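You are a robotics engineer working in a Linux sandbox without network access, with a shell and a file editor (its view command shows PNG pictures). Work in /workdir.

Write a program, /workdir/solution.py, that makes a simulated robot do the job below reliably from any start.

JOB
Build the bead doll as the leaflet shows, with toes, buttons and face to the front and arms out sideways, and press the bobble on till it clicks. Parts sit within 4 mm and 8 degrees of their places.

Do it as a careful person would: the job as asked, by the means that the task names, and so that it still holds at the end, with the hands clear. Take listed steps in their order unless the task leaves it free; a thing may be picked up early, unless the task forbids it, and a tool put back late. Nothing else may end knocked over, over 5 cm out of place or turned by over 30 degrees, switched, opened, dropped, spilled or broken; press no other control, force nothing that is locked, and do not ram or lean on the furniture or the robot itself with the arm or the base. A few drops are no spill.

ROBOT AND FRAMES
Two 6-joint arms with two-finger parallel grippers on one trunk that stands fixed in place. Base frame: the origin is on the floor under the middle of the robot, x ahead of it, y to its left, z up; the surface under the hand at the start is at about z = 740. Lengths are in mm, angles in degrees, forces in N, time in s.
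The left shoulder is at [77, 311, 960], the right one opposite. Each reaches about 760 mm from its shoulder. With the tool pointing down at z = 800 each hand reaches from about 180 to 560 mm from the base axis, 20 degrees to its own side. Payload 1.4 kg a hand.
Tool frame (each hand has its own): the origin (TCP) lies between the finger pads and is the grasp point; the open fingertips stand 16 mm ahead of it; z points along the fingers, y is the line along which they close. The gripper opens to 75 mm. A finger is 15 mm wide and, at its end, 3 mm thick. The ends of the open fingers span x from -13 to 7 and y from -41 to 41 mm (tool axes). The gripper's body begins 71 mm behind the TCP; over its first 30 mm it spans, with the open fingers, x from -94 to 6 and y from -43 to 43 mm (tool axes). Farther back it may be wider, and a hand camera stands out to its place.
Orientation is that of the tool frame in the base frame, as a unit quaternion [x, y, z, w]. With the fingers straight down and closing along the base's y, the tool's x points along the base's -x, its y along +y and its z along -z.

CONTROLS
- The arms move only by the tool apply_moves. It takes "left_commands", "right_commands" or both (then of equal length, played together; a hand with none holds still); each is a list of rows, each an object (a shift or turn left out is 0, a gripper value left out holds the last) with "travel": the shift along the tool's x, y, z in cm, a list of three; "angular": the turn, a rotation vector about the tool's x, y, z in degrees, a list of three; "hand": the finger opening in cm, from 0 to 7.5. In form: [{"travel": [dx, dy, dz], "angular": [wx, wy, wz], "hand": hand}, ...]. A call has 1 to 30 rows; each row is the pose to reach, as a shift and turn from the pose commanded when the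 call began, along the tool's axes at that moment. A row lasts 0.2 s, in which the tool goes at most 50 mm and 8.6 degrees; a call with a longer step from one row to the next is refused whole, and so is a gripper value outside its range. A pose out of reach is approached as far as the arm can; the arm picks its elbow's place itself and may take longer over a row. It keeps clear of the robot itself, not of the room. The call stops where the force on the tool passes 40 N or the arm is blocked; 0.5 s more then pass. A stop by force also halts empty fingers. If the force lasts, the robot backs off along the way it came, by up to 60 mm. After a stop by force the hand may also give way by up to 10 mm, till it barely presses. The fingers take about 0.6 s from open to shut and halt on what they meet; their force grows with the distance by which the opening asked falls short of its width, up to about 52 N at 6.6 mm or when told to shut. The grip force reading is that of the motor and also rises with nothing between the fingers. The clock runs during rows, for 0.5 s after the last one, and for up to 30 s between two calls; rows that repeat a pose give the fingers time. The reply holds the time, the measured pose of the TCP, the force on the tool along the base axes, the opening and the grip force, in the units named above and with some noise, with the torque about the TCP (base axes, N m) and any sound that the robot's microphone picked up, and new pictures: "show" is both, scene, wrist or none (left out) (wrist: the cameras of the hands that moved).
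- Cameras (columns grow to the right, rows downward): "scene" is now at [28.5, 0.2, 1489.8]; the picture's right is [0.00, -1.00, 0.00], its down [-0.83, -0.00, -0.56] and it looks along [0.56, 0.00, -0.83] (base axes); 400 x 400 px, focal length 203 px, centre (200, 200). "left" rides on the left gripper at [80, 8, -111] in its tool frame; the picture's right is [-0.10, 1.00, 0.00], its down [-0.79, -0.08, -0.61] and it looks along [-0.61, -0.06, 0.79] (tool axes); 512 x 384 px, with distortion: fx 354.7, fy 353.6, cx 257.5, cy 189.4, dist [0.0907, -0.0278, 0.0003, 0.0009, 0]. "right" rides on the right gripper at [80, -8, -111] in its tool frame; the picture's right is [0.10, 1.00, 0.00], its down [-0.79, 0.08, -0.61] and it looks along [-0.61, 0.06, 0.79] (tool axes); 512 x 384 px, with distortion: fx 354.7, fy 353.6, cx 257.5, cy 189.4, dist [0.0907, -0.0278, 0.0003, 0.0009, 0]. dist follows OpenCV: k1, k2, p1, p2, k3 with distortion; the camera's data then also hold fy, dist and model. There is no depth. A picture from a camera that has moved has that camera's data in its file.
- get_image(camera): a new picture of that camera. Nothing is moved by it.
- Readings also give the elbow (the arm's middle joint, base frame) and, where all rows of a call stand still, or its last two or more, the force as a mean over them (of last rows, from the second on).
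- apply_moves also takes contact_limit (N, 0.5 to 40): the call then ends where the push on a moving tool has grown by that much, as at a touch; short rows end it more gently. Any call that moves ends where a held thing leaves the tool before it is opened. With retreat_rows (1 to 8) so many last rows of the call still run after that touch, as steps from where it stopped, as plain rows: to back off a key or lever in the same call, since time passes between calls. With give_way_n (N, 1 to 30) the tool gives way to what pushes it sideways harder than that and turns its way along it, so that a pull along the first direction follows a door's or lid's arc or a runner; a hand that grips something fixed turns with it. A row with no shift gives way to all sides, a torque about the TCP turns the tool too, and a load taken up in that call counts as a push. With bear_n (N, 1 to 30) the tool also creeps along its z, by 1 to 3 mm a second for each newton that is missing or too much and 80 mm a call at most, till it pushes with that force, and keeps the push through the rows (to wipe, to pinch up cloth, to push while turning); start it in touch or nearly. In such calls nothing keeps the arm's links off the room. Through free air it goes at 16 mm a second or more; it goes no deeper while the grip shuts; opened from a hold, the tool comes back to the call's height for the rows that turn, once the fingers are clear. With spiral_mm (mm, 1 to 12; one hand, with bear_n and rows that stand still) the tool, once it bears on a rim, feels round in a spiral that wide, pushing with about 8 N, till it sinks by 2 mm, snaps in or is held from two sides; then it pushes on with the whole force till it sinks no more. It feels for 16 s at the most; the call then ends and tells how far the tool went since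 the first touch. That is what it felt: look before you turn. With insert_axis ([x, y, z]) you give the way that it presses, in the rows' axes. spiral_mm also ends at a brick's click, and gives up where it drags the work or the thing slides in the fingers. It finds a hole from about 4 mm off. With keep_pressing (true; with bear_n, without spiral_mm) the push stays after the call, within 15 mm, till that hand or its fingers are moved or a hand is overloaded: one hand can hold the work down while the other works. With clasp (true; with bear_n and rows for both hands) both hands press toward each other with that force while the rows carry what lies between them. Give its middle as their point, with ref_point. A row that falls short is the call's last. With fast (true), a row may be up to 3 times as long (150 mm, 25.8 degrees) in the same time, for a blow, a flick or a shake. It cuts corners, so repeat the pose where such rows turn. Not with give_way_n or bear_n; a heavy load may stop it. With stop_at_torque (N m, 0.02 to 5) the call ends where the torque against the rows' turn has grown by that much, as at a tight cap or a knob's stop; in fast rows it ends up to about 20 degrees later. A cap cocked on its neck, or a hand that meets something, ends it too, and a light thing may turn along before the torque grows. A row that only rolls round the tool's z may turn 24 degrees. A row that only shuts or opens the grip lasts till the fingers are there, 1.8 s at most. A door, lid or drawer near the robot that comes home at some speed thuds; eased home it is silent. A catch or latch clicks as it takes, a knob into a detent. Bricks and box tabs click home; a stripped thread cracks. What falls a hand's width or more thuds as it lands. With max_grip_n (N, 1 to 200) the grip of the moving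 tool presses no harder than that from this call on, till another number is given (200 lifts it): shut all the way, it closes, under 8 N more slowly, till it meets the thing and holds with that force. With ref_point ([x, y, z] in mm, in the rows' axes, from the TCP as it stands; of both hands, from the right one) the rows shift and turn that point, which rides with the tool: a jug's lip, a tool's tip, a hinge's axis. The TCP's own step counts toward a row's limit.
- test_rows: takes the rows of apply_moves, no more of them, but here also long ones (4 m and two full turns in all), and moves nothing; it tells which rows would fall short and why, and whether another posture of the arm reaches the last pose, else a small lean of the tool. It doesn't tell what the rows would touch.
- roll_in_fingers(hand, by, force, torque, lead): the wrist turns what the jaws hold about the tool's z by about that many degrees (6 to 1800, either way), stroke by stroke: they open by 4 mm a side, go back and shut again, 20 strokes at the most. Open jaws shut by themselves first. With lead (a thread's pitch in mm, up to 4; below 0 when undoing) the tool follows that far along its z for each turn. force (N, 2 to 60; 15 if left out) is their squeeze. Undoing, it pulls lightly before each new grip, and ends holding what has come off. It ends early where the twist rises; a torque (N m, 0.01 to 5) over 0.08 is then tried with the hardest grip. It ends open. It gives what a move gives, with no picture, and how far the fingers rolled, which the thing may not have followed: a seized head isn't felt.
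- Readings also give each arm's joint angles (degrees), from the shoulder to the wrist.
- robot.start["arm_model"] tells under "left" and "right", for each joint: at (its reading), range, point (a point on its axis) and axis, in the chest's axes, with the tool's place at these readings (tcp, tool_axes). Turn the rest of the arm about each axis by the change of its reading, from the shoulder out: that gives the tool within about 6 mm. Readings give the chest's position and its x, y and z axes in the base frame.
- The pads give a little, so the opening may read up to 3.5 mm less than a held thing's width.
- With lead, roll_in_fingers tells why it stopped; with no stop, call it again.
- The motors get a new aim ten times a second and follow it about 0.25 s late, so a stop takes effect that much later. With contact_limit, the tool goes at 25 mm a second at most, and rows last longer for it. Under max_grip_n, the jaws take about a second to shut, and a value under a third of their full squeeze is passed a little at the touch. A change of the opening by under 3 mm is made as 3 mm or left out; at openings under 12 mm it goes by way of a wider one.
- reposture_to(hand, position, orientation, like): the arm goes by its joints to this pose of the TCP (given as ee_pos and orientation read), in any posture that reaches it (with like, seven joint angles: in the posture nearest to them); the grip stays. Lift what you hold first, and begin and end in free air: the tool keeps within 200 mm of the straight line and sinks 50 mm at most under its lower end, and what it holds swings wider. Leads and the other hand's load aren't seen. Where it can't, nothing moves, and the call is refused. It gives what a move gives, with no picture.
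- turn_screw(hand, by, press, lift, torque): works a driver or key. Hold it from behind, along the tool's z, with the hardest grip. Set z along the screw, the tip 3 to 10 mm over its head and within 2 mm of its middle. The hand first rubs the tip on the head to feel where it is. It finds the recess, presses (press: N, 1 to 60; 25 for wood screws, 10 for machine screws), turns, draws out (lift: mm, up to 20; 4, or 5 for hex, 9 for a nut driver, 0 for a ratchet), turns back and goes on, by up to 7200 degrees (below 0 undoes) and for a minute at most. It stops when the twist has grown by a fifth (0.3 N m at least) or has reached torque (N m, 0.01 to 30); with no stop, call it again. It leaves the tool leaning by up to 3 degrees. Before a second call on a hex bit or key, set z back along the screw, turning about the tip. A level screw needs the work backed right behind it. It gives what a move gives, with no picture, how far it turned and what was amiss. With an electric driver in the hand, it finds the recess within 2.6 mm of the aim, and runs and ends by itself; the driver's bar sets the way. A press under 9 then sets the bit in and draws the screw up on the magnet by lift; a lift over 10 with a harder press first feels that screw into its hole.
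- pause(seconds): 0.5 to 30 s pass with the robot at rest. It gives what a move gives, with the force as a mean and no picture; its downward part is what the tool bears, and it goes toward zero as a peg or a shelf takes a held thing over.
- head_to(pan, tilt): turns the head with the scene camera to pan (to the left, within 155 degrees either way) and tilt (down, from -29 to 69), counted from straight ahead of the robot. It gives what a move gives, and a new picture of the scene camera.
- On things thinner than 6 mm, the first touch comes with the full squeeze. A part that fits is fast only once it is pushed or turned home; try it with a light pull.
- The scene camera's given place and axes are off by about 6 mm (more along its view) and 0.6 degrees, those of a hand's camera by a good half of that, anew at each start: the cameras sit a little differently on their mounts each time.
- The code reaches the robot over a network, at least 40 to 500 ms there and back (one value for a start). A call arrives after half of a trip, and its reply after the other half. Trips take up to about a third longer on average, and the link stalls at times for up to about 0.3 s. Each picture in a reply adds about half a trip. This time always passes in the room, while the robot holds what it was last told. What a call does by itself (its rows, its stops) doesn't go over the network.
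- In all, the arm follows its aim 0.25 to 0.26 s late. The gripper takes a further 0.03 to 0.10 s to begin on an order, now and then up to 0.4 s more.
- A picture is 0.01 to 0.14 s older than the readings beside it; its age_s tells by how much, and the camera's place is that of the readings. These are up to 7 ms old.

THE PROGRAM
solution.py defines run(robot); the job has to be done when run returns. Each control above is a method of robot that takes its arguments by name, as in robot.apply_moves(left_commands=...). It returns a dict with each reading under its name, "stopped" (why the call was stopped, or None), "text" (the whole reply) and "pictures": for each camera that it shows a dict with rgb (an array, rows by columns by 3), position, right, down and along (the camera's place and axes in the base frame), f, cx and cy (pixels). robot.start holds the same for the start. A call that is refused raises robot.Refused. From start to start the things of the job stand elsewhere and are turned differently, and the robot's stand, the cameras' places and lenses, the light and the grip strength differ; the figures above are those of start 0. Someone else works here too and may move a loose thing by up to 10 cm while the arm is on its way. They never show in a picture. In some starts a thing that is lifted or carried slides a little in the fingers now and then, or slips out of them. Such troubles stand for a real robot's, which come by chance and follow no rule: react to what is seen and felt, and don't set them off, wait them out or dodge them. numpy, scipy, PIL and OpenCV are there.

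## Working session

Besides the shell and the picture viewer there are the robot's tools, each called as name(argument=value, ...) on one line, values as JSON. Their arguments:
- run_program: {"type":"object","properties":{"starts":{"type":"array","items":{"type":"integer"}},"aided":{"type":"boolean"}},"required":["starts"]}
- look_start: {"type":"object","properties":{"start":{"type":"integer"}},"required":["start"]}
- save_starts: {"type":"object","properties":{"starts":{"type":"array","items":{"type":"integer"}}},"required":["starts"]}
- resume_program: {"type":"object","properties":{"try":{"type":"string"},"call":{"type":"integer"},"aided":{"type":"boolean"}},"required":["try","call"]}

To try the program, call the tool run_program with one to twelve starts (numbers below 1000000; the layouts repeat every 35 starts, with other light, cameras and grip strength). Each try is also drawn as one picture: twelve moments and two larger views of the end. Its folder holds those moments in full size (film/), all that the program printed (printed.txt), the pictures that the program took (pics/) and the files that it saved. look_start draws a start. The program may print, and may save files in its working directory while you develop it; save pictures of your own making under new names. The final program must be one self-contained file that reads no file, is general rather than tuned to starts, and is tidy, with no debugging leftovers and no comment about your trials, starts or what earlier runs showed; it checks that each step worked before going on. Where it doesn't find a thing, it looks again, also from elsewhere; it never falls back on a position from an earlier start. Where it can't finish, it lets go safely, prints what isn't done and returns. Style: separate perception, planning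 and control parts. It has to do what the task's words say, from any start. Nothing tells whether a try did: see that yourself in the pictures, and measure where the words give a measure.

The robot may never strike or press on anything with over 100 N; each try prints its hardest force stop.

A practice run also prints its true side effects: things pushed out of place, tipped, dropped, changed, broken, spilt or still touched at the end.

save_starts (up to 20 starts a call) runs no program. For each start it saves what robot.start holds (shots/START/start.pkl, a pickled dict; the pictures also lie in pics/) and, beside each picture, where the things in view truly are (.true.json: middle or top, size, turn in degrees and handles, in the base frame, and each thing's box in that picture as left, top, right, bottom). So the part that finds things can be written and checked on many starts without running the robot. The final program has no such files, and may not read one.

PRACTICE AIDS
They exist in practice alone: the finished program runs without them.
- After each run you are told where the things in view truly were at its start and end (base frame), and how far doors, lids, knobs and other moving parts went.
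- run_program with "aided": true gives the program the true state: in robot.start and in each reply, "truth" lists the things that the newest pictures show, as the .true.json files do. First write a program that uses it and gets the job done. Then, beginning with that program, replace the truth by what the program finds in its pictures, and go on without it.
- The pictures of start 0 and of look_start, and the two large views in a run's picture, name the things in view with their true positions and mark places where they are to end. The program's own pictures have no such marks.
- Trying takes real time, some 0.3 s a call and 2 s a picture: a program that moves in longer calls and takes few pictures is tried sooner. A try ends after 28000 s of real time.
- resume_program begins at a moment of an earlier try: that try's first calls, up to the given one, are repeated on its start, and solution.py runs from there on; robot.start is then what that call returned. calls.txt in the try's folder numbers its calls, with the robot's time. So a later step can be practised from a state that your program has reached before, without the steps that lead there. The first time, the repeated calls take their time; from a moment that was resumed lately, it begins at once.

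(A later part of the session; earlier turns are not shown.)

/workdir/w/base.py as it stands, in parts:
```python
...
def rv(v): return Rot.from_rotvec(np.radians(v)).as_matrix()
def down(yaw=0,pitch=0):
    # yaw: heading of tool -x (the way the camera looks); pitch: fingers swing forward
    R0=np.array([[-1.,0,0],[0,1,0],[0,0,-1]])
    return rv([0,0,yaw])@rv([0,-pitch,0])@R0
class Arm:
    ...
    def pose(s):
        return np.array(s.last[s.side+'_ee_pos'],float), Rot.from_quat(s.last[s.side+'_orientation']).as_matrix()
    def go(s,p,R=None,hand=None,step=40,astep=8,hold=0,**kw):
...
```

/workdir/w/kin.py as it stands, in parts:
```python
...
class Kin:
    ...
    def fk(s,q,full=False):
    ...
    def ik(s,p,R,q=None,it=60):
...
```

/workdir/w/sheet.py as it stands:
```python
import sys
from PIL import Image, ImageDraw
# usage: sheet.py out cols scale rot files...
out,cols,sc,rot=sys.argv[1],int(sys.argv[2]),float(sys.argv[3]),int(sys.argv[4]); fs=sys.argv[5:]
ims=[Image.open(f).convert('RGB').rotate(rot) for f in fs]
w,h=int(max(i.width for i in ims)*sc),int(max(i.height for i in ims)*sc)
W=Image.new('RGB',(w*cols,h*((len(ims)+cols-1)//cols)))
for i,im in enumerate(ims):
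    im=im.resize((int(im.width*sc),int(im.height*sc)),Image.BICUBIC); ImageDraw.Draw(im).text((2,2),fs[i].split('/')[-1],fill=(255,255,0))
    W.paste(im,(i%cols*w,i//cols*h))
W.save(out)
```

View /workdir/runs/004_start0/film.png

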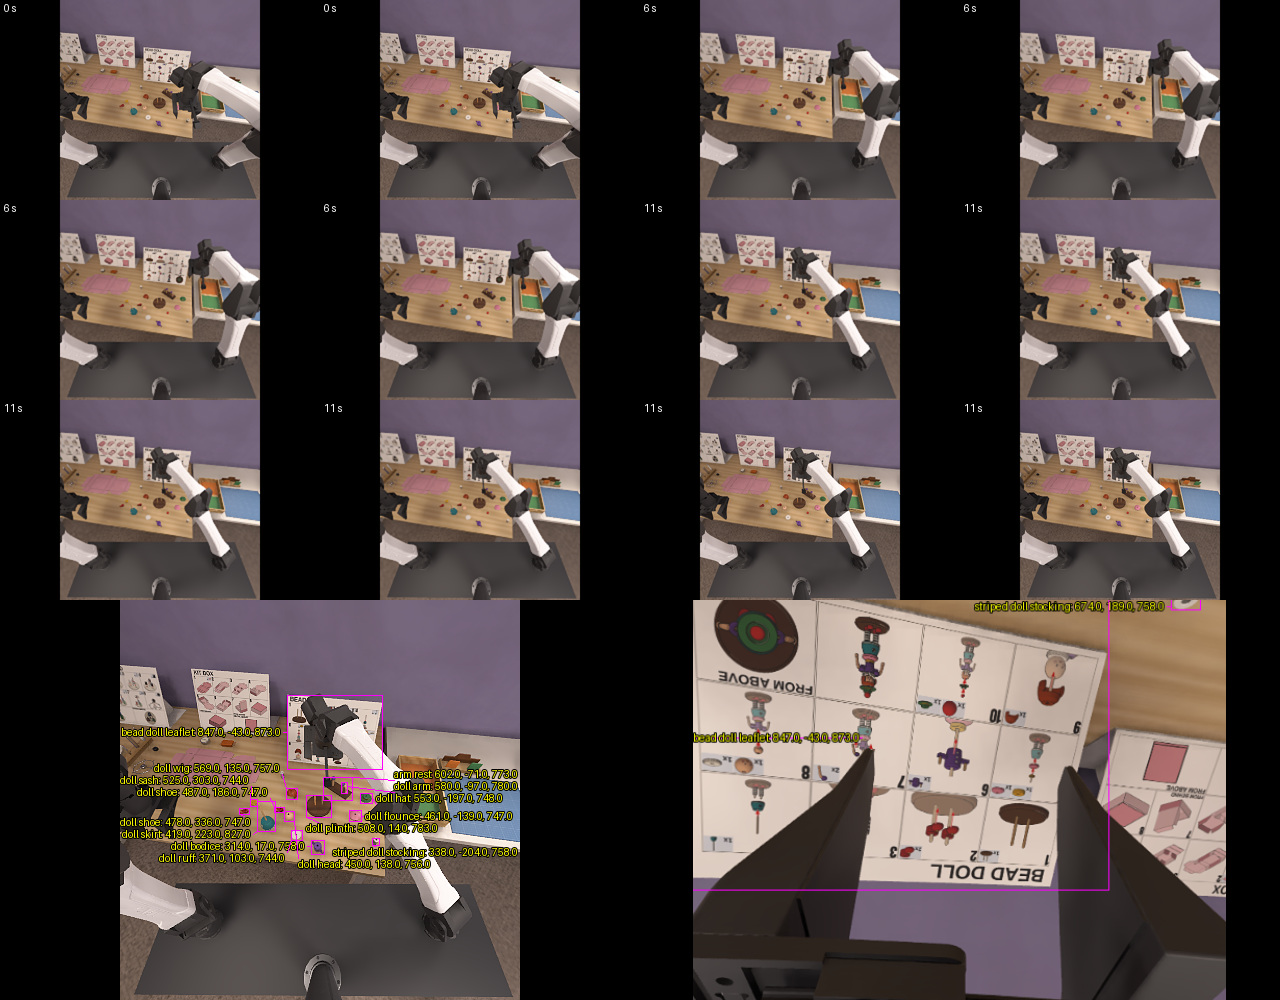

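```bash
cd /workdir; cat > solution.py <<'E'
import sys, os
sys.path.insert(0,'/workdir/w')
from base import *
from kin import Kin
CAM={'left':np.array([80,8,-111.]),'right':np.array([80,-8,-111.])}
def run(robot):
    L=Arm(robot,'left'); R=Arm(robot,'right')
    K=Kin(robot.start,'left')
    c=np.array([629,369,0.]); h=36
    f=rv([0,0,h])@[1,0,0]; l=rv([0,0,h])@[0,1,0]
    R.go([200,-330,1000],down(0,0))
    L.go([L.cp[0],L.cp[1],1010],down(h,20))
    L.go(c-f*220+[0,0,1000],down(h,60),hand=75,show='wrist')
    for z,d in [(1000,45),(915,80),(835,115)]:
        for s in ([-150,-50,50,150] if z!=915 else [150,50,-50,-150]):
            p=c-f*d+l*s+[0,0,z]; Rr=down(h,55)
            q,e=K.ik(p,Rr); print(np.round(q),e)
            if e<1: L.go(p,Rr,show='wrist',contact_limit=None) if 0 else L.go(p,Rr,show='wrist')
E
```

```text
(no output)
```

run_program(starts=[33], aided=true)

```text
start 33: the program ran to its end; ended at 20 s after 14 calls; force stops 0; side effects: none; picture: runs/005_start33/film.png
truly, at the start (base frame, mm): doll plinth middle [363.0, 176.0, 783.0], turned -54.0 degrees; doll shoe middle [294.0, -82.0, 747.0], turned 9.0 degrees; doll shoe middle [205.0, 66.0, 747.0], turned 43.0 degrees; doll skirt middle [176.0, 360.0, 827.0], turned 2.0 degrees; doll flounce middle [467.0, 109.0, 747.0], turned -54.0 degrees; doll bodice middle [419.0, 21.0, 758.0], turned -141.0 degrees; doll arm middle [470.0, 118.0, 762.0], turned -6.0 degrees; doll arm middle [451.0, 292.0, 780.0], turned 111.0 degrees; doll ruff middle [198.0, 190.0, 744.0], turned -99.0 degrees; doll head middle [338.0, 28.0, 756.0], turned 56.0 degrees; doll wig middle [314.0, 336.0, 757.0], turned -92.0 degrees; doll hat middle [552.0, 83.0, 748.0], turned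 -55.0 degrees; hat bobble middle [278.0, 3.0, 749.0], turned 136.0 degrees; arm rest middle [463.0, 260.0, 773.0], turned -69.0 degrees; bead doll leaflet middle [629.0, 369.0, 873.0], turned -54.0 degrees; pink kit box lid flap middle [264.0, 525.0, 741.0], turned to 0.0 degrees (shut 90.0, open 0.0)
truly, at the end (base frame, mm): doll plinth middle [363.0, 176.0, 783.0], turned -54.0 degrees; doll shoe middle [294.0, -82.0, 747.0], turned 9.0 degrees; doll shoe middle [205.0, 66.0, 747.0], turned 43.0 degrees; doll skirt middle [176.0, 360.0, 827.0], turned 2.0 degrees; doll flounce middle [467.0, 109.0, 747.0], turned -54.0 degrees; doll bodice middle [419.0, 21.0, 758.0], turned -141.0 degrees; doll ruff middle [198.0, 190.0, 744.0], turned -99.0 degrees; doll head middle [338.0, 28.0, 756.0], turned 56.0 degrees; doll wig middle [314.0, 336.0, 757.0], turned -92.0 degrees; doll hat middle [552.0, 83.0, 748.0], turned -55.0 degrees; arm rest middle [463.0, 260.0, 773.0], turned -69.0 degrees; bead doll leaflet middle [629.0, 369.0, 873.0], turned -54.0 degrees; pink kit box lid flap middle [264.0, 525.0, 741.0], turned to 0.0 degrees (shut 90.0, open 0.0); pink kit box lid middle [211.0, 598.0, 741.0], turned to 0.0 degrees (shut 90.0, open 0.0); pink kit box right lid wing middle [140.0, 543.0, 741.0], turned to 0.0 degrees (shut 90.0, open 0.0); pink kit box left back ear middle [235.0, 734.0, 741.0], turned to 0.0 degrees (shut 90.0, open 0.0)
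truly, parts that move: pink kit box lid flap turns from 90 (shut) to 0 (open) degrees: 0 at the start, 0 to 0 on the way, 0 at the end; pink kit box lid turns from 90 (shut) to 0 (open) degrees: 0 at the start, 0 to 0 on the way, 0 at the end; pink kit box right lid wing turns from 90 (shut) to 0 (open) degrees: 0 at the start, 0 to 0 on the way, 0 at the end; pink kit box left back ear turns from 90 (shut) to 0 (open) degrees: 0 at the start, 0 to 0 on the way, 0 at the end
right cmd [ 200. -330. 1000.] err [4.  1.4 1.6] rot [-0.8 -0.3 -2.4] F [1.2, -0.6, 1.0] w 75.0 stop None
left cmd [ 319.2  234.2 1010. ] err [-2.3 -2.2 -0.8] rot [-0.7  2.  -2.3] F [1.3, -0.3, 1.0] w 75.0 stop None
left cmd [ 451.   239.7 1000. ] err [-2.9 -2.3  2.4] rot [-1.9  1.3 -0.2] F [1.1, -0.7, 1.6] w 75.0 stop None
[ 15.  71.   2.  66. 130.  35.] 18.303017656062433
[  8.  35.  68.  32. 124.  29.] 0.0025059537347519164
left cmd [ 622.   302.1 1000. ] err [0.3 1.9 9.1] rot [-0.1 -2.4  1. ] F [-3.5, 0.7, -1.6] w 75.0 stop None
[ -2.  19.  92.  19. 117.  21.] 0.018889502323766728
left cmd [ 563.2  383.  1000. ] err [-2.   2.6 -4.4] rot [0.1 1.4 1.9] F [2.3, 0.3, 0.6] w 75.0 stop None
[-16.   9. 105.  13. 107.  12.] 2.5704088688142818e-05
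left cmd [ 504.4  463.9 1000. ] err [-2.8  2.1 -7.7] rot [-0.3  1.4  2.1] F [2.6, 1.1, 0.8] w 75.0 stop None
[-13.   9. 126.  -8. 108.  13.] 0.026700258751808106
left cmd [476.1 443.3 915. ] err [-7.3  1.2 -5.1] rot [-0.8  2.7 -0.5] F [1.1, 1.6, 0.3] w 75.0 stop None
[  0.  19. 112.   0. 119.  23.] 0.002100186214443605
left cmd [534.9 362.4 915. ] err [ 1.6 -1.4  5.2] rot [-0.4 -1.4 -1.9] F [-2.8, 0.4, -0.4] w 75.0 stop None
[ 11.  32.  91.  12. 127.  31.] 0.0001562377659940795
left cmd [593.7 281.5 915. ] err [ 1.1 -2.9  8.9] rot [-0.9 -1.7 -1.8] F [-2.2, -0.1, -1.1] w 75.0 stop None
[ 18.  53.  55.  32. 132.  38.] 0.0009120393866777988
left cmd [652.4 200.6 915. ] err [ 5.9 -2.1 10.6] rot [-1.5 -2.4 -1.5] F [-3.3, 0.4, -0.1] w 75.0 stop None
[ 21.  53.  73.  17. 134.  42.] 0.00997538240673076
left cmd [624.1 180.1 835. ] err [-3.6  1.   5.7] rot [-0.1  1.8 -1.1] F [0.5, -0.2, 0.2] w 75.0 stop None
[ 14.  36. 104.  -3. 129.  34.] 1.612976562110077e-05
left cmd [565.4 261.  835. ] err [-5.9  3.5 -8.3] rot [0.9 2.  1.6] F [1.8, -0.6, -0.7] w 75.0 stop None
[  4.  25. 126. -18. 122.  25.] 0.0002489158624967029
left cmd [506.6 341.9 835. ] err [-7.   2.9 -8.9] rot [0.4 2.2 1.8] F [2.2, -0.3, -2.3] w 75.0 stop None
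[-11.  16. 141. -29. 110.  15.] 0.008165941619230607
left cmd [447.8 422.8 835. ] err [-6.9  0.6 -7.5] rot [-0.3  1.9  2.1] F [1.2, 0.0, -1.7] w 75.0 stop None
```

```bash
cd /workdir; ls runs/005_start33/pics/*left.png; python3 w/sheet.py w/a.png 4 1 180 $(ls runs/005_start33/pics/*left.png | tail -12)
```

```text
runs/005_start33/pics/000_left.png
runs/005_start33/pics/003_left.png
runs/005_start33/pics/005_left.png
runs/005_start33/pics/006_left.png
runs/005_start33/pics/007_left.png
runs/005_start33/pics/008_left.png
runs/005_start33/pics/010_left.png
runs/005_start33/pics/011_left.png
runs/005_start33/pics/012_left.png
runs/005_start33/pics/013_left.png
runs/005_start33/pics/015_left.png
runs/005_start33/pics/016_left.png
runs/005_start33/pics/017_left.png
```

View /workdir/w/a.png

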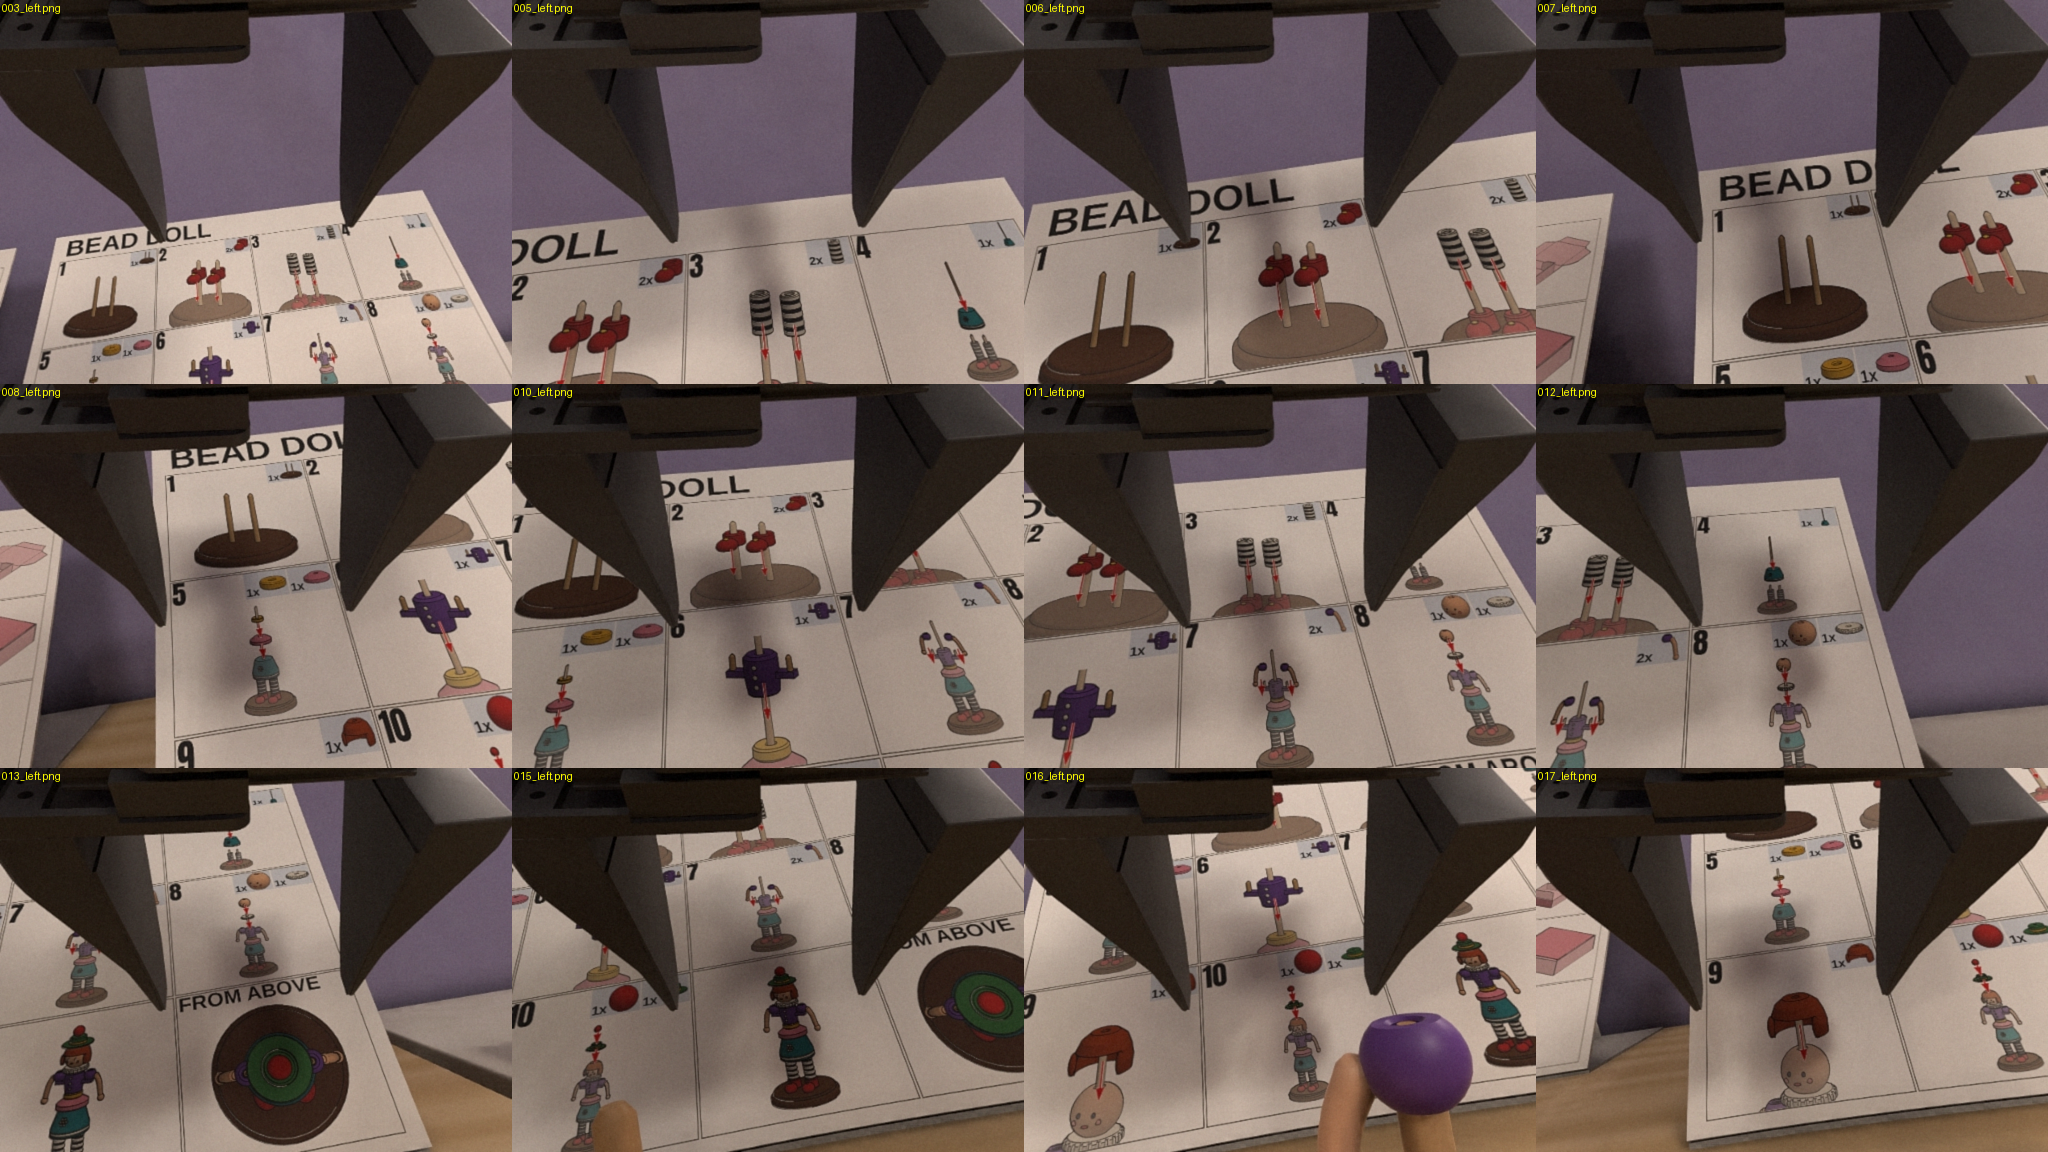

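```bash
cd /workdir; python3 - <<'E'
from PIL import Image
def crop(n,box,s): 
    im=Image.open(f'runs/005_start33/pics/{n:03d}_left.png').rotate(180).crop(box); return im.resize((int(im.width*s),int(im.height*s)),Image.LANCZOS)
W=Image.new('RGB',(1700,900),'white')
x=0
for n,b,s in [(7,(180,200,360,360),3),(13,(190,220,370,384),3.4),(15,(230,185,340,350),5)]:
    im=crop(n,b,s); W.paste(im,(x,0)); x+=im.width
x=0
for n,b,s in [(8,(215,200,325,340),2.4),(11,(215,250,310,384),2.4),(17,(205,200,320,350),2.3),(16,(240,200,330,340),2.4)]:
    im=crop(n,b,s); W.paste(im,(x,560)); x+=im.width
W.save('w/a.png')
E
```

```text
(no output)
```

View /workdir/w/a.png

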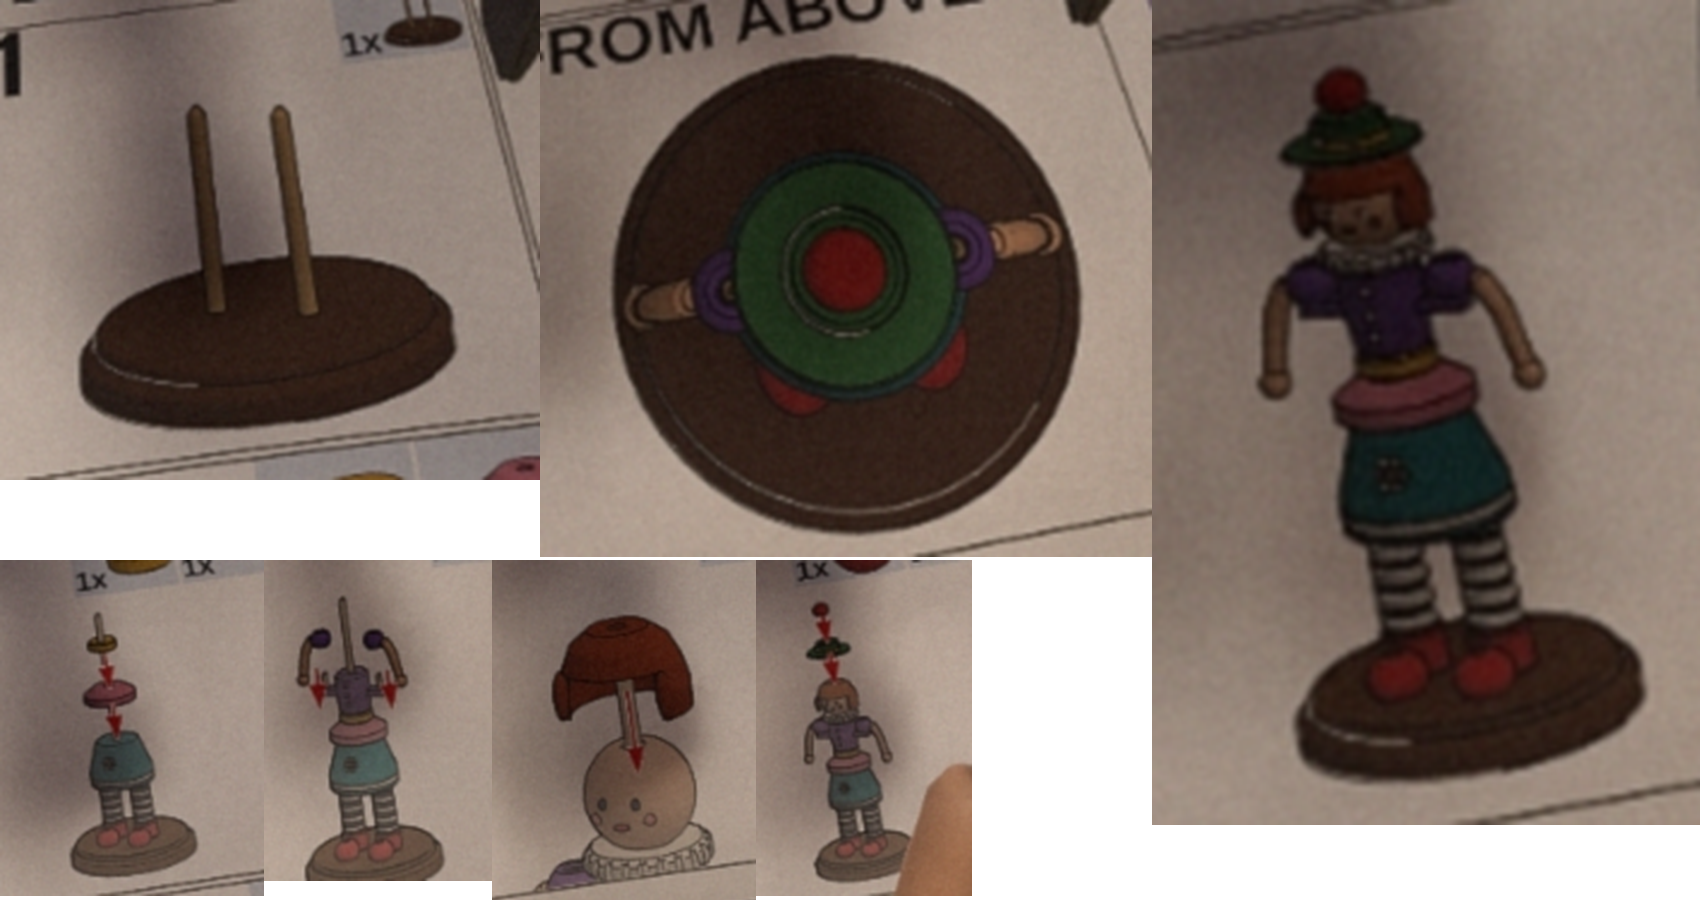

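```bash
cd /workdir; cat > solution.py <<'E'
import sys, os
sys.path.insert(0,'/workdir/w')
from base import *
from kin import Kin
np.set_printoptions(precision=2,suppress=True,linewidth=200)
def run(robot):
    L=Arm(robot,'left'); R=Arm(robot,'right')
    K=Kin(robot.start,'left')
    R.go([200,-330,1000],down(0,0))
    L.go([L.cp[0],L.cp[1],1010],down(0,20))
    L.go([480,60,1000],down(-30,35))
    q0,e=K.ik(L.cp,L.cR); print(q0,e)
    log=[]
    def goq(q,hold=0,tag=''):
        p,Rr=K.fk(q)
        d=L.cR.T@(p-L.cp); w=np.degrees(Rot.from_matrix(L.cR.T@Rr).as_rotvec())
        n=int(max(1,np.ceil(np.linalg.norm(d)/40),np.ceil(np.linalg.norm(w)/8)))
        rows=[dict(travel=list(d*min(k,n)/n/10),angular=list(w*min(k,n)/n)) for k in range(1,n+1+hold)]
        L.last=robot.apply_moves(left_commands=rows); L.cp,L.cR=p,Rr
        mp,mR=L.pose(); qm,_=K.ik(mp,mR,q)
        print(tag,'cmd',q-q0,'meas',qm-q0,'read',np.array(L.last['left_joint angles'])[[0,1,3,4,5,6]]-q0, L.last['time_s'])
        log.append((q,qm,mp,mR,L.last['left_joint angles']))
    for amp in [1]:
        seq=[4,0,-0.3,-0.6,-1,-1.5,-2,-2.3,-2.6,-3,-3,-3,-2.5,-2,-1.5,-1,-0.5,0,0.2,0.4,0.6,0.8,1.0,1.2,2,4,0,-4,0,4,0,-4,0]
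        for a in seq: goq(q0+a,tag='all')
    goq(q0,hold=10,tag='hold')
    goq(q0,hold=20,tag='hold')
    # dither
    for rep in range(2):
        goq(q0+4*(1-2*rep))
        rows=[]
        for a in [-2.5,2,-1.6,1.3,-1,0.8,-0.6,0.4,-0.2,0]:
            p,Rr=K.fk(q0+a*(1-2*rep)*0.7)
            rows+=[dict(travel=list(L.cR.T@(p-L.cp)/10),angular=list(np.degrees(Rot.from_matrix(L.cR.T@Rr).as_rotvec())))]*2
        try:
            L.last=robot.apply_moves(left_commands=rows,fast=True); L.cp,L.cR=p,Rr
        except Exception as ex: print(ex)
        goq(q0,tag='dith')
    pickle.dump(log,open('log.pkl','wb'))
E
```

```text
(no output)
```

run_program(starts=[0])

```text
start 0: the program ran to its end; ended at 54 s after 44 calls; force stops 0; side effects: none; picture: runs/006_start0/film.png
truly, at the start (base frame, mm): doll plinth middle [508.0, 14.0, 783.0], turned -86.0 degrees; doll shoe middle [478.0, 336.0, 747.0], turned -161.0 degrees; striped doll stocking middle [338.0, -204.0, 758.0], turned -163.0 degrees; doll shoe middle [487.0, 186.0, 747.0], turned -176.0 degrees; doll skirt middle [419.0, 223.0, 827.0], turned -131.0 degrees; doll flounce middle [461.0, -139.0, 747.0], turned 150.0 degrees; doll sash middle [525.0, 303.0, 744.0], turned 126.0 degrees; doll bodice middle [314.0, 17.0, 758.0], turned 44.0 degrees; doll arm middle [580.0, -97.0, 780.0], turned -130.0 degrees; doll arm middle [623.0, -46.0, 780.0], turned 50.0 degrees; doll ruff middle [371.0, 103.0, 744.0], turned 137.0 degrees; doll head middle [450.0, 138.0, 756.0], turned 136.0 degrees; doll wig middle [569.0, 135.0, 757.0], turned -118.0 degrees; doll hat middle [553.0, -197.0, 748.0], turned -103.0 degrees; hat bobble middle [409.0, -55.0, 749.0], turned -104.0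 degrees; pink kit box right lid wing middle [624.0, 427.0, 741.0], turned to 0.0 degrees (shut 90.0, open 0.0)
truly, at the end (base frame, mm): doll plinth middle [508.0, 14.0, 783.0], turned -86.0 degrees; doll shoe middle [478.0, 336.0, 747.0], turned -161.0 degrees; striped doll stocking middle [338.0, -204.0, 758.0], turned -163.0 degrees; doll shoe middle [487.0, 186.0, 747.0], turned -176.0 degrees; doll skirt middle [419.0, 223.0, 827.0], turned -131.0 degrees; doll flounce middle [461.0, -139.0, 747.0], turned 150.0 degrees; doll sash middle [525.0, 303.0, 744.0], turned 126.0 degrees; doll bodice middle [314.0, 17.0, 758.0], turned 44.0 degrees; doll arm middle [580.0, -97.0, 780.0], turned -130.0 degrees; doll ruff middle [371.0, 103.0, 744.0], turned 137.0 degrees; doll head middle [450.0, 138.0, 756.0], turned 136.0 degrees; doll wig middle [569.0, 135.0, 757.0], turned -118.0 degrees; doll hat middle [553.0, -197.0, 748.0], turned -103.0 degrees; hat bobble middle [409.0, -55.0, 749.0], turned -104.0 degrees; arm rest middle [602.0, -71.0, 773.0], turned -130.0 degrees; bead doll leaflet middle [847.0, -43.0, 873.0], turned -99.0 degrees
truly, parts that move: pink kit box right lid wing turns from 90 (shut) to 0 (open) degrees: 0 at the start, 0 to 0 on the way, 0 at the end
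9 -0.83 -0.71] read [-0.61 -0.95 -1.17 -0.77 -0.94 -0.77] 20.6
all cmd [0.2 0.2 0.2 0.2 0.2 0.2] meas [-0.21 -0.92 -0.42 -0.74 -0.31 -0.43] read [-0.21 -0.85 -0.57 -0.57 -0.24 -0.47] 21.6
all cmd [0.4 0.4 0.4 0.4 0.4 0.4] meas [-0.19 -0.54 -0.37 -0.4  -0.19 -0.25] read [-0.21 -0.45 -0.57 -0.17 -0.14 -0.27] 22.3
all cmd [0.6 0.6 0.6 0.6 0.6 0.6] meas [ 0.26 -0.19 -0.53  0.15  0.17  0.27] read [ 0.29 -0.25 -0.47  0.13  0.06  0.13] 23.1
all cmd [0.8 0.8 0.8 0.8 0.8 0.8] meas [ 0.44  0.04 -0.49  0.41  0.38  0.41] read [ 0.39  0.05 -0.47  0.43  0.36  0.43] 23.9
all cmd [1. 1. 1. 1. 1. 1.] meas [0.47 0.06 0.16 0.39 0.48 0.47] read [0.49 0.05 0.13 0.43 0.46 0.43] 24.6
all cmd [1.2 1.2 1.2 1.2 1.2 1.2] meas [0.7  0.   0.31 0.51 0.46 0.74] read [0.69 0.05 0.23 0.53 0.56 0.73] 25.4
all cmd [2. 2. 2. 2. 2. 2.] meas [1.62 0.93 1.33 1.15 1.33 1.5 ] read [1.59 0.95 1.23 1.23 1.26 1.43] 26.3
all cmd [4. 4. 4. 4. 4. 4.] meas [3.66 2.88 3.04 3.1  2.99 3.09] read [3.69 2.85 3.03 3.03 2.96 3.03] 27.0
all cmd [0. 0. 0. 0. 0. 0.] meas [0.47 1.5  1.27 1.32 1.24 1.27] read [0.49 1.55 1.13 1.43 1.26 1.23] 28.0
all cmd [-4. -4. -4. -4. -4. -4.] meas [-3.71 -2.77 -3.33 -2.86 -2.66 -2.76] read [-3.71 -2.75 -3.37 -2.77 -2.74 -2.77] 29.0
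all cmd [0. 0. 0. 0. 0. 0.] meas [-0.17 -0.75 -1.11 -1.35 -0.97 -1.02] read [-0.21 -0.75 -1.07 -1.27 -1.04 -1.07] 29.9
all cmd [4. 4. 4. 4. 4. 4.] meas [3.71 3.25 3.49 3.29 3.07 3.21] read [3.69 3.25 3.43 3.33 3.06 3.23] 31.1
all cmd [0. 0. 0. 0. 0. 0.] meas [0.01 1.36 1.53 1.24 1.14 0.98] read [0.09 1.35 1.43 1.23 1.26 0.93] 32.1
all cmd [-4. -4. -4. -4. -4. -4.] meas [-3.91 -3.04 -3.18 -2.87 -2.97 -3.1 ] read [-3.91 -2.95 -3.27 -2.77 -3.04 -3.17] 33.0
all cmd [0. 0. 0. 0. 0. 0.] meas [-0.21 -0.91 -0.92 -1.46 -1.   -1.17] read [-0.21 -0.85 -1.07 -1.27 -1.04 -1.17] 34.0
hold cmd [0. 0. 0. 0. 0. 0.] meas [-0.14 -0.57 -0.83 -0.76 -0.56 -0.55] read [-0.11 -0.55 -0.87 -0.67 -0.44 -0.57] 36.8
hold cmd [0. 0. 0. 0. 0. 0.] meas [-0.16 -0.57 -0.69 -0.87 -0.56 -0.53] read [-0.11 -0.55 -0.87 -0.67 -0.44 -0.47] 41.5
 cmd [4. 4. 4. 4. 4. 4.] meas [3.71 3.04 3.39 3.07 2.88 2.72] read [3.69 3.05 3.33 3.03 2.76 2.63] 42.5
dith cmd [0. 0. 0. 0. 0. 0.] meas [ 0.07 -0.42  0.25  0.39  0.05 -0.06] read [ 0.09 -0.45  0.13  0.43  0.06 -0.07] 47.8
 cmd [-4. -4. -4. -4. -4. -4.] meas [-3.64 -2.52 -3.13 -2.55 -2.7  -2.87] read [-3.61 -2.55 -3.07 -2.67 -2.64 -2.87] 48.8
dith cmd [0. 0. 0. 0. 0. 0.] meas [0.11 0.05 0.73 0.15 0.07 0.15] read [0.09 0.15 0.63 0.23 0.16 0.13] 54.1
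```

```bash
cd /workdir; cat runs/006*/printed.txt | cut -c1-150
```

```text
right cmd [ 200. -330. 1000.] err [-0.2  1.6  2.4] rot [-0.8  1.  -2.9] F [1.4, -0.7, 1.6] w 75.0 stop None
left cmd [ 259.8  465.9 1010. ] err [-3.1  1.5  1.5] rot [0.4 2.1 1.1] F [0.5, 0.8, 2.6] w 75.0 stop None
left cmd [ 480.   60. 1000.] err [-4.8  5.5  0.6] rot [-0.1  0.5 -0.6] F [-1.8, 1.0, -1.8] w 75.0 stop None
[29.71 24.75 73.97 46.27 89.84 -0.23] 3.709034044566968e-05
all cmd [4. 4. 4. 4. 4. 4.] meas [3.67 3.11 3.06 2.81 2.81 2.77] read [3.69 3.15 3.03 2.93 2.76 2.73] 6.9
all cmd [0. 0. 0. 0. 0. 0.] meas [0.1  1.66 0.93 1.27 1.13 1.04] read [0.09 1.75 0.83 1.43 0.96 1.03] 7.8
all cmd [-0.3 -0.3 -0.3 -0.3 -0.3 -0.3] meas [-0.05  1.21  0.48  0.84  0.14  0.33] read [-0.11  1.25  0.43  0.83  0.06  0.23] 8.6
all cmd [-0.6 -0.6 -0.6 -0.6 -0.6 -0.6] meas [-0.16  1.15 -0.07  0.74  0.09  0.06] read [-0.21  1.15 -0.17  0.73 -0.04 -0.07] 9.4
all cmd [-1. -1. -1. -1. -1. -1.] meas [-0.59  0.79 -0.08  0.06 -0.41 -0.43] read [-0.61  0.95 -0.37  0.23 -0.34 -0.37] 10.2
all cmd [-1.5 -1.5 -1.5 -1.5 -1.5 -1.5] meas [-1.01  0.13 -0.19 -0.65 -0.69 -0.87] read [-1.01  0.25 -0.37 -0.47 -0.64 -0.77] 10.9
all cmd [-2. -2. -2. -2. -2. -2.] meas [-1.63 -0.33 -1.01 -0.92 -1.25 -1.19] read [-1.61 -0.35 -1.07 -0.87 -1.24 -1.17] 11.7
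all cmd [-2.3 -2.3 -2.3 -2.3 -2.3 -2.3] meas [-1.77 -0.97 -1.07 -1.68 -1.43 -1.48] read [-1.81 -0.85 -1.17 -1.57 -1.44 -1.57] 12.4
all cmd [-2.6 -2.6 -2.6 -2.6 -2.6 -2.6] meas [-2.17 -0.87 -1.55 -1.57 -1.75 -1.8 ] read [-2.21 -0.95 -1.47 -1.67 -1.84 -1.87] 13.2
all cmd [-3. -3. -3. -3. -3. -3.] meas [-2.47 -1.2  -2.23 -1.79 -1.99 -2.23] read [-2.51 -1.25 -2.17 -1.87 -2.04 -2.17] 14.0
all cmd [-3. -3. -3. -3. -3. -3.] meas [-2.51 -1.36 -2.1  -2.03 -2.08 -2.26] read [-2.51 -1.25 -2.27 -1.87 -2.14 -2.27] 14.9
all cmd [-3. -3. -3. -3. -3. -3.] meas [-2.64 -1.46 -2.11 -2.12 -2.51 -2.38] read [-2.61 -1.35 -2.27 -1.97 -2.44 -2.37] 15.7
all cmd [-2.5 -2.5 -2.5 -2.5 -2.5 -2.5] meas [-2.52 -1.34 -2.35 -2.   -2.43 -2.29] read [-2.51 -1.35 -2.27 -2.07 -2.44 -2.37] 16.7
all cmd [-2. -2. -2. -2. -2. -2.] meas [-2.28 -1.54 -1.89 -2.39 -2.34 -2.35] read [-2.31 -1.35 -2.27 -2.07 -2.34 -2.27] 17.4
all cmd [-1.5 -1.5 -1.5 -1.5 -1.5 -1.5] meas [-2.01 -1.4  -2.05 -2.24 -2.14 -2.  ] read [-2.01 -1.35 -2.27 -2.07 -2.14 -2.07] 18.2
all cmd [-1. -1. -1. -1. -1. -1.] meas [-1.34 -1.4  -1.92 -2.05 -1.46 -1.68] read [-1.31 -1.25 -2.07 -1.97 -1.44 -1.67] 19.0
all cmd [-0.5 -0.5 -0.5 -0.5 -0.5 -0.5] meas [-1.06 -1.31 -1.69 -1.31 -1.33 -1.24] read [-1.11 -1.25 -1.87 -1.17 -1.34 -1.17] 19.8
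all cmd [0. 0. 0. 0. 0. 0.] meas [-0.6  -0.98 -1.12 -0.79 -0.83 -0.71] read [-0.61 -0.95 -1.17 -0.77 -0.94 -0.77] 20.6
all cmd [0.2 0.2 0.2 0.2 0.2 0.2] meas [-0.21 -0.92 -0.42 -0.74 -0.31 -0.43] read [-0.21 -0.85 -0.57 -0.57 -0.24 -0.47] 21.6
all cmd [0.4 0.4 0.4 0.4 0.4 0.4] meas [-0.19 -0.54 -0.37 -0.4  -0.19 -0.25] read [-0.21 -0.45 -0.57 -0.17 -0.14 -0.27] 22.3
all cmd [0.6 0.6 0.6 0.6 0.6 0.6] meas [ 0.26 -0.19 -0.53  0.15  0.17  0.27] read [ 0.29 -0.25 -0.47  0.13  0.06  0.13] 23.1
all cmd [0.8 0.8 0.8 0.8 0.8 0.8] meas [ 0.44  0.04 -0.49  0.41  0.38  0.41] read [ 0.39  0.05 -0.47  0.43  0.36  0.43] 23.9
all cmd [1. 1. 1. 1. 1. 1.] meas [0.47 0.06 0.16 0.39 0.48 0.47] read [0.49 0.05 0.13 0.43 0.46 0.43] 24.6
all cmd [1.2 1.2 1.2 1.2 1.2 1.2] meas [0.7  0.   0.31 0.51 0.46 0.74] read [0.69 0.05 0.23 0.53 0.56 0.73] 25.4
all cmd [2. 2. 2. 2. 2. 2.] meas [1.62 0.93 1.33 1.15 1.33 1.5 ] read [1.59 0.95 1.23 1.23 1.26 1.43] 26.3
all cmd [4. 4. 4. 4. 4. 4.] meas [3.66 2.88 3.04 3.1  2.99 3.09] read [3.69 2.85 3.03 3.03 2.96 3.03] 27.0
all cmd [0. 0. 0. 0. 0. 0.] meas [0.47 1.5  1.27 1.32 1.24 1.27] read [0.49 1.55 1.13 1.43 1.26 1.23] 28.0
all cmd [-4. -4. -4. -4. -4. -4.] meas [-3.71 -2.77 -3.33 -2.86 -2.66 -2.76] read [-3.71 -2.75 -3.37 -2.77 -2.74 -2.77] 29.0
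all cmd [0. 0. 0. 0. 0. 0.] meas [-0.17 -0.75 -1.11 -1.35 -0.97 -1.02] read [-0.21 -0.75 -1.07 -1.27 -1.04 -1.07] 29.9
all cmd [4. 4. 4. 4. 4. 4.] meas [3.71 3.25 3.49 3.29 3.07 3.21] read [3.69 3.25 3.43 3.33 3.06 3.23] 31.1
all cmd [0. 0. 0. 0. 0. 0.] meas [0.01 1.36 1.53 1.24 1.14 0.98] read [0.09 1.35 1.43 1.23 1.26 0.93] 32.1
all cmd [-4. -4. -4. -4. -4. -4.] meas [-3.91 -3.04 -3.18 -2.87 -2.97 -3.1 ] read [-3.91 -2.95 -3.27 -2.77 -3.04 -3.17] 33.0
all cmd [0. 0. 0. 0. 0. 0.] meas [-0.21 -0.91 -0.92 -1.46 -1.   -1.17] read [-0.21 -0.85 -1.07 -1.27 -1.04 -1.17] 34.0
hold cmd [0. 0. 0. 0. 0. 0.] meas [-0.14 -0.57 -0.83 -0.76 -0.56 -0.55] read [-0.11 -0.55 -0.87 -0.67 -0.44 -0.57] 36.8
hold cmd [0. 0. 0. 0. 0. 0.] meas [-0.16 -0.57 -0.69 -0.87 -0.56 -0.53] read [-0.11 -0.55 -0.87 -0.67 -0.44 -0.47] 41.5
 cmd [4. 4. 4. 4. 4. 4.] meas [3.71 3.04 3.39 3.07 2.88 2.72] read [3.69 3.05 3.33 3.03 2.76 2.63] 42.5
dith cmd [0. 0. 0. 0. 0. 0.] meas [ 0.07 -0.42  0.25  0.39  0.05 -0.06] read [ 0.09 -0.45  0.13  0.43  0.06 -0.07] 47.8
 cmd [-4. -4. -4. -4. -4. -4.] meas [-3.64 -2.52 -3.13 -2.55 -2.7  -2.87] read [-3.61 -2.55 -3.07 -2.67 -2.64 -2.87] 48.8
dith cmd [0. 0. 0. 0. 0. 0.] meas [0.11 0.05 0.73 0.15 0.07 0.15] read [0.09 0.15 0.63 0.23 0.16 0.13] 54.1
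```

```bash
cd /workdir; cat >> w/base.py <<'E'

CAMP={'left':np.array([80,8,-111.]),'right':np.array([80,-8,-111.])}
def cam_axes(side):
    s=1 if side=='right' else -1
    M=np.array([[0.10*s,1.0,0],[-0.79,0.08*s,-0.61],[-0.61,0.06*s,0.79]]).T
    u,_,vt=np.linalg.svd(M); return u@vt
def view_pose(side,P,head,elev,dist,above=12):
    # camera at dist from P, seen along heading/elevation(down positive); target `above` degrees off the axis away from the fingers
    d=rv([0,0,head])@rv([0,elev,0])@[1,0,0]
    R=down(head,90-elev-37.7+above)
    c=np.array(P)-d*dist
    return c-R@CAMP[side],R
def goq(A,K,q,hand=None,**kw):
    q0,_=K.ik(A.cp,A.cR,getattr(A,'q',None))
    n=1
    while True:
        P=[K.fk(q0+(q-q0)*k/n) for k in range(n+1)]
        if all(np.linalg.norm(a[0]-b[0])<45 and np.degrees(Rot.from_matrix(a[1].T@b[1]).magnitude())<8 for a,b in zip(P,P[1:])): break
        n+=1
    P=P[1:]
    while P:
        ch,P=P[:30],P[30:]
        rows=[dict(travel=list(A.cR.T@(p-A.cp)/10),angular=list(np.degrees(Rot.from_matrix(A.cR.T@R).as_rotvec()))) for p,R in ch]
        if hand is not None:
            for r in rows: r['hand']=hand/10
        A.last=A.r.apply_moves(**{A.side+'_commands':rows},**(kw if not P else {}))
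        A.cp,A.cR=ch[-1]
        if A.last['stopped'] or 'out of reach' in A.last['text']:
            print('STOP',A.last['text']); A.cp,A.cR=A.pose(); break
    A.q=q
    return A.last
E
cat > solution.py <<'E'
import sys, os
sys.path.insert(0,'/workdir/w')
from base import *
from kin import Kin
np.set_printoptions(precision=2,suppress=True,linewidth=200)
def run(robot):
    A={s:Arm(robot,s) for s in ('left','right')}; K={s:Kin(robot.start,s) for s in A}
    L,R=A['left'],A['right']
    def gp(s,p,Rr,**kw):
        q,e=K[s].ik(np.array(p,float),Rr,[0,30,70,40,90,0])
        if e>1: print('unreach',p); return None
        return goq(A[s],K[s],q,**kw)
    log=[]
    def keep(r,tag):
        if r: log.append((tag,{k:v for k,v in r.items() if k!='text'}))
    gp('right',[250,-330,1000],down(0,10))
    gp('left',[330,200,1000],down(0,20))
    p,Rr=view_pose('right',[300,200,1060],88,0,380,10)
    keep(gp('right',p,Rr,show='wrist'),'hand')
    for yaw,pit,w in [(0,0,75),(0,30,30),(-45,20,75),(-90,0,75),(-90,0,20),(45,10,75),(80,0,75)]:
        r=gp('left',[300,200,980],down(yaw,pit),hand=w)
        keep(robot.get_image(camera='right'),'hand')
        keep(robot.get_image(camera='left'),'own')
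    pickle.dump(log,open('log.pkl','wb'))
E
```

```text
(no output)
```

run_program(starts=[0], aided=true)

```text
start 0: the program ran to its end; ended at 22 s after 24 calls; force stops 0; side effects: none; picture: runs/007_start0/film.png
truly, at the start (base frame, mm): doll plinth middle [508.0, 14.0, 783.0], turned -86.0 degrees; doll shoe middle [478.0, 336.0, 747.0], turned -161.0 degrees; striped doll stocking middle [338.0, -204.0, 758.0], turned -163.0 degrees; doll shoe middle [487.0, 186.0, 747.0], turned -176.0 degrees; doll skirt middle [419.0, 223.0, 827.0], turned -131.0 degrees; doll flounce middle [461.0, -139.0, 747.0], turned 150.0 degrees; doll sash middle [525.0, 303.0, 744.0], turned 126.0 degrees; doll bodice middle [314.0, 17.0, 758.0], turned 44.0 degrees; doll arm middle [580.0, -97.0, 780.0], turned -130.0 degrees; doll arm middle [623.0, -46.0, 780.0], turned 50.0 degrees; doll ruff middle [371.0, 103.0, 744.0], turned 137.0 degrees; doll head middle [450.0, 138.0, 756.0], turned 136.0 degrees; doll wig middle [569.0, 135.0, 757.0], turned -118.0 degrees; doll hat middle [553.0, -197.0, 748.0], turned -103.0 degrees; hat bobble middle [409.0, -55.0, 749.0], turned -104.0 degrees; pink kit box right lid wing middle [624.0, 427.0, 741.0], turned to 0.0 degrees (shut 90.0, open 0.0)
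truly, at the end (base frame, mm): doll plinth middle [508.0, 14.0, 783.0], turned -86.0 degrees; doll shoe middle [478.0, 336.0, 747.0], turned -161.0 degrees; striped doll stocking middle [338.0, -204.0, 758.0], turned -163.0 degrees; doll shoe middle [487.0, 186.0, 747.0], turned -176.0 degrees; doll skirt middle [419.0, 223.0, 827.0], turned -131.0 degrees; doll sash middle [525.0, 303.0, 744.0], turned 126.0 degrees; doll bodice middle [314.0, 17.0, 758.0], turned 44.0 degrees; doll ruff middle [371.0, 103.0, 744.0], turned 137.0 degrees; doll head middle [450.0, 138.0, 756.0], turned 136.0 degrees; doll wig middle [569.0, 135.0, 757.0], turned -118.0 degrees
truly, parts that move: pink kit box right lid wing turns from 90 (shut) to 0 (open) degrees: 0 at the start, 0 to 0 on the way, 0 at the end
```

```bash
cd /workdir; cat runs/007*/printed.txt | cut -c1-150; python3 w/sheet.py w/a.png 3 1.2 180 $(ls runs/007*/pics/*right.png | tail -8) $(ls runs/007*/pics/*left.png | tail -3|head -1)
```

```text
(no output)
```

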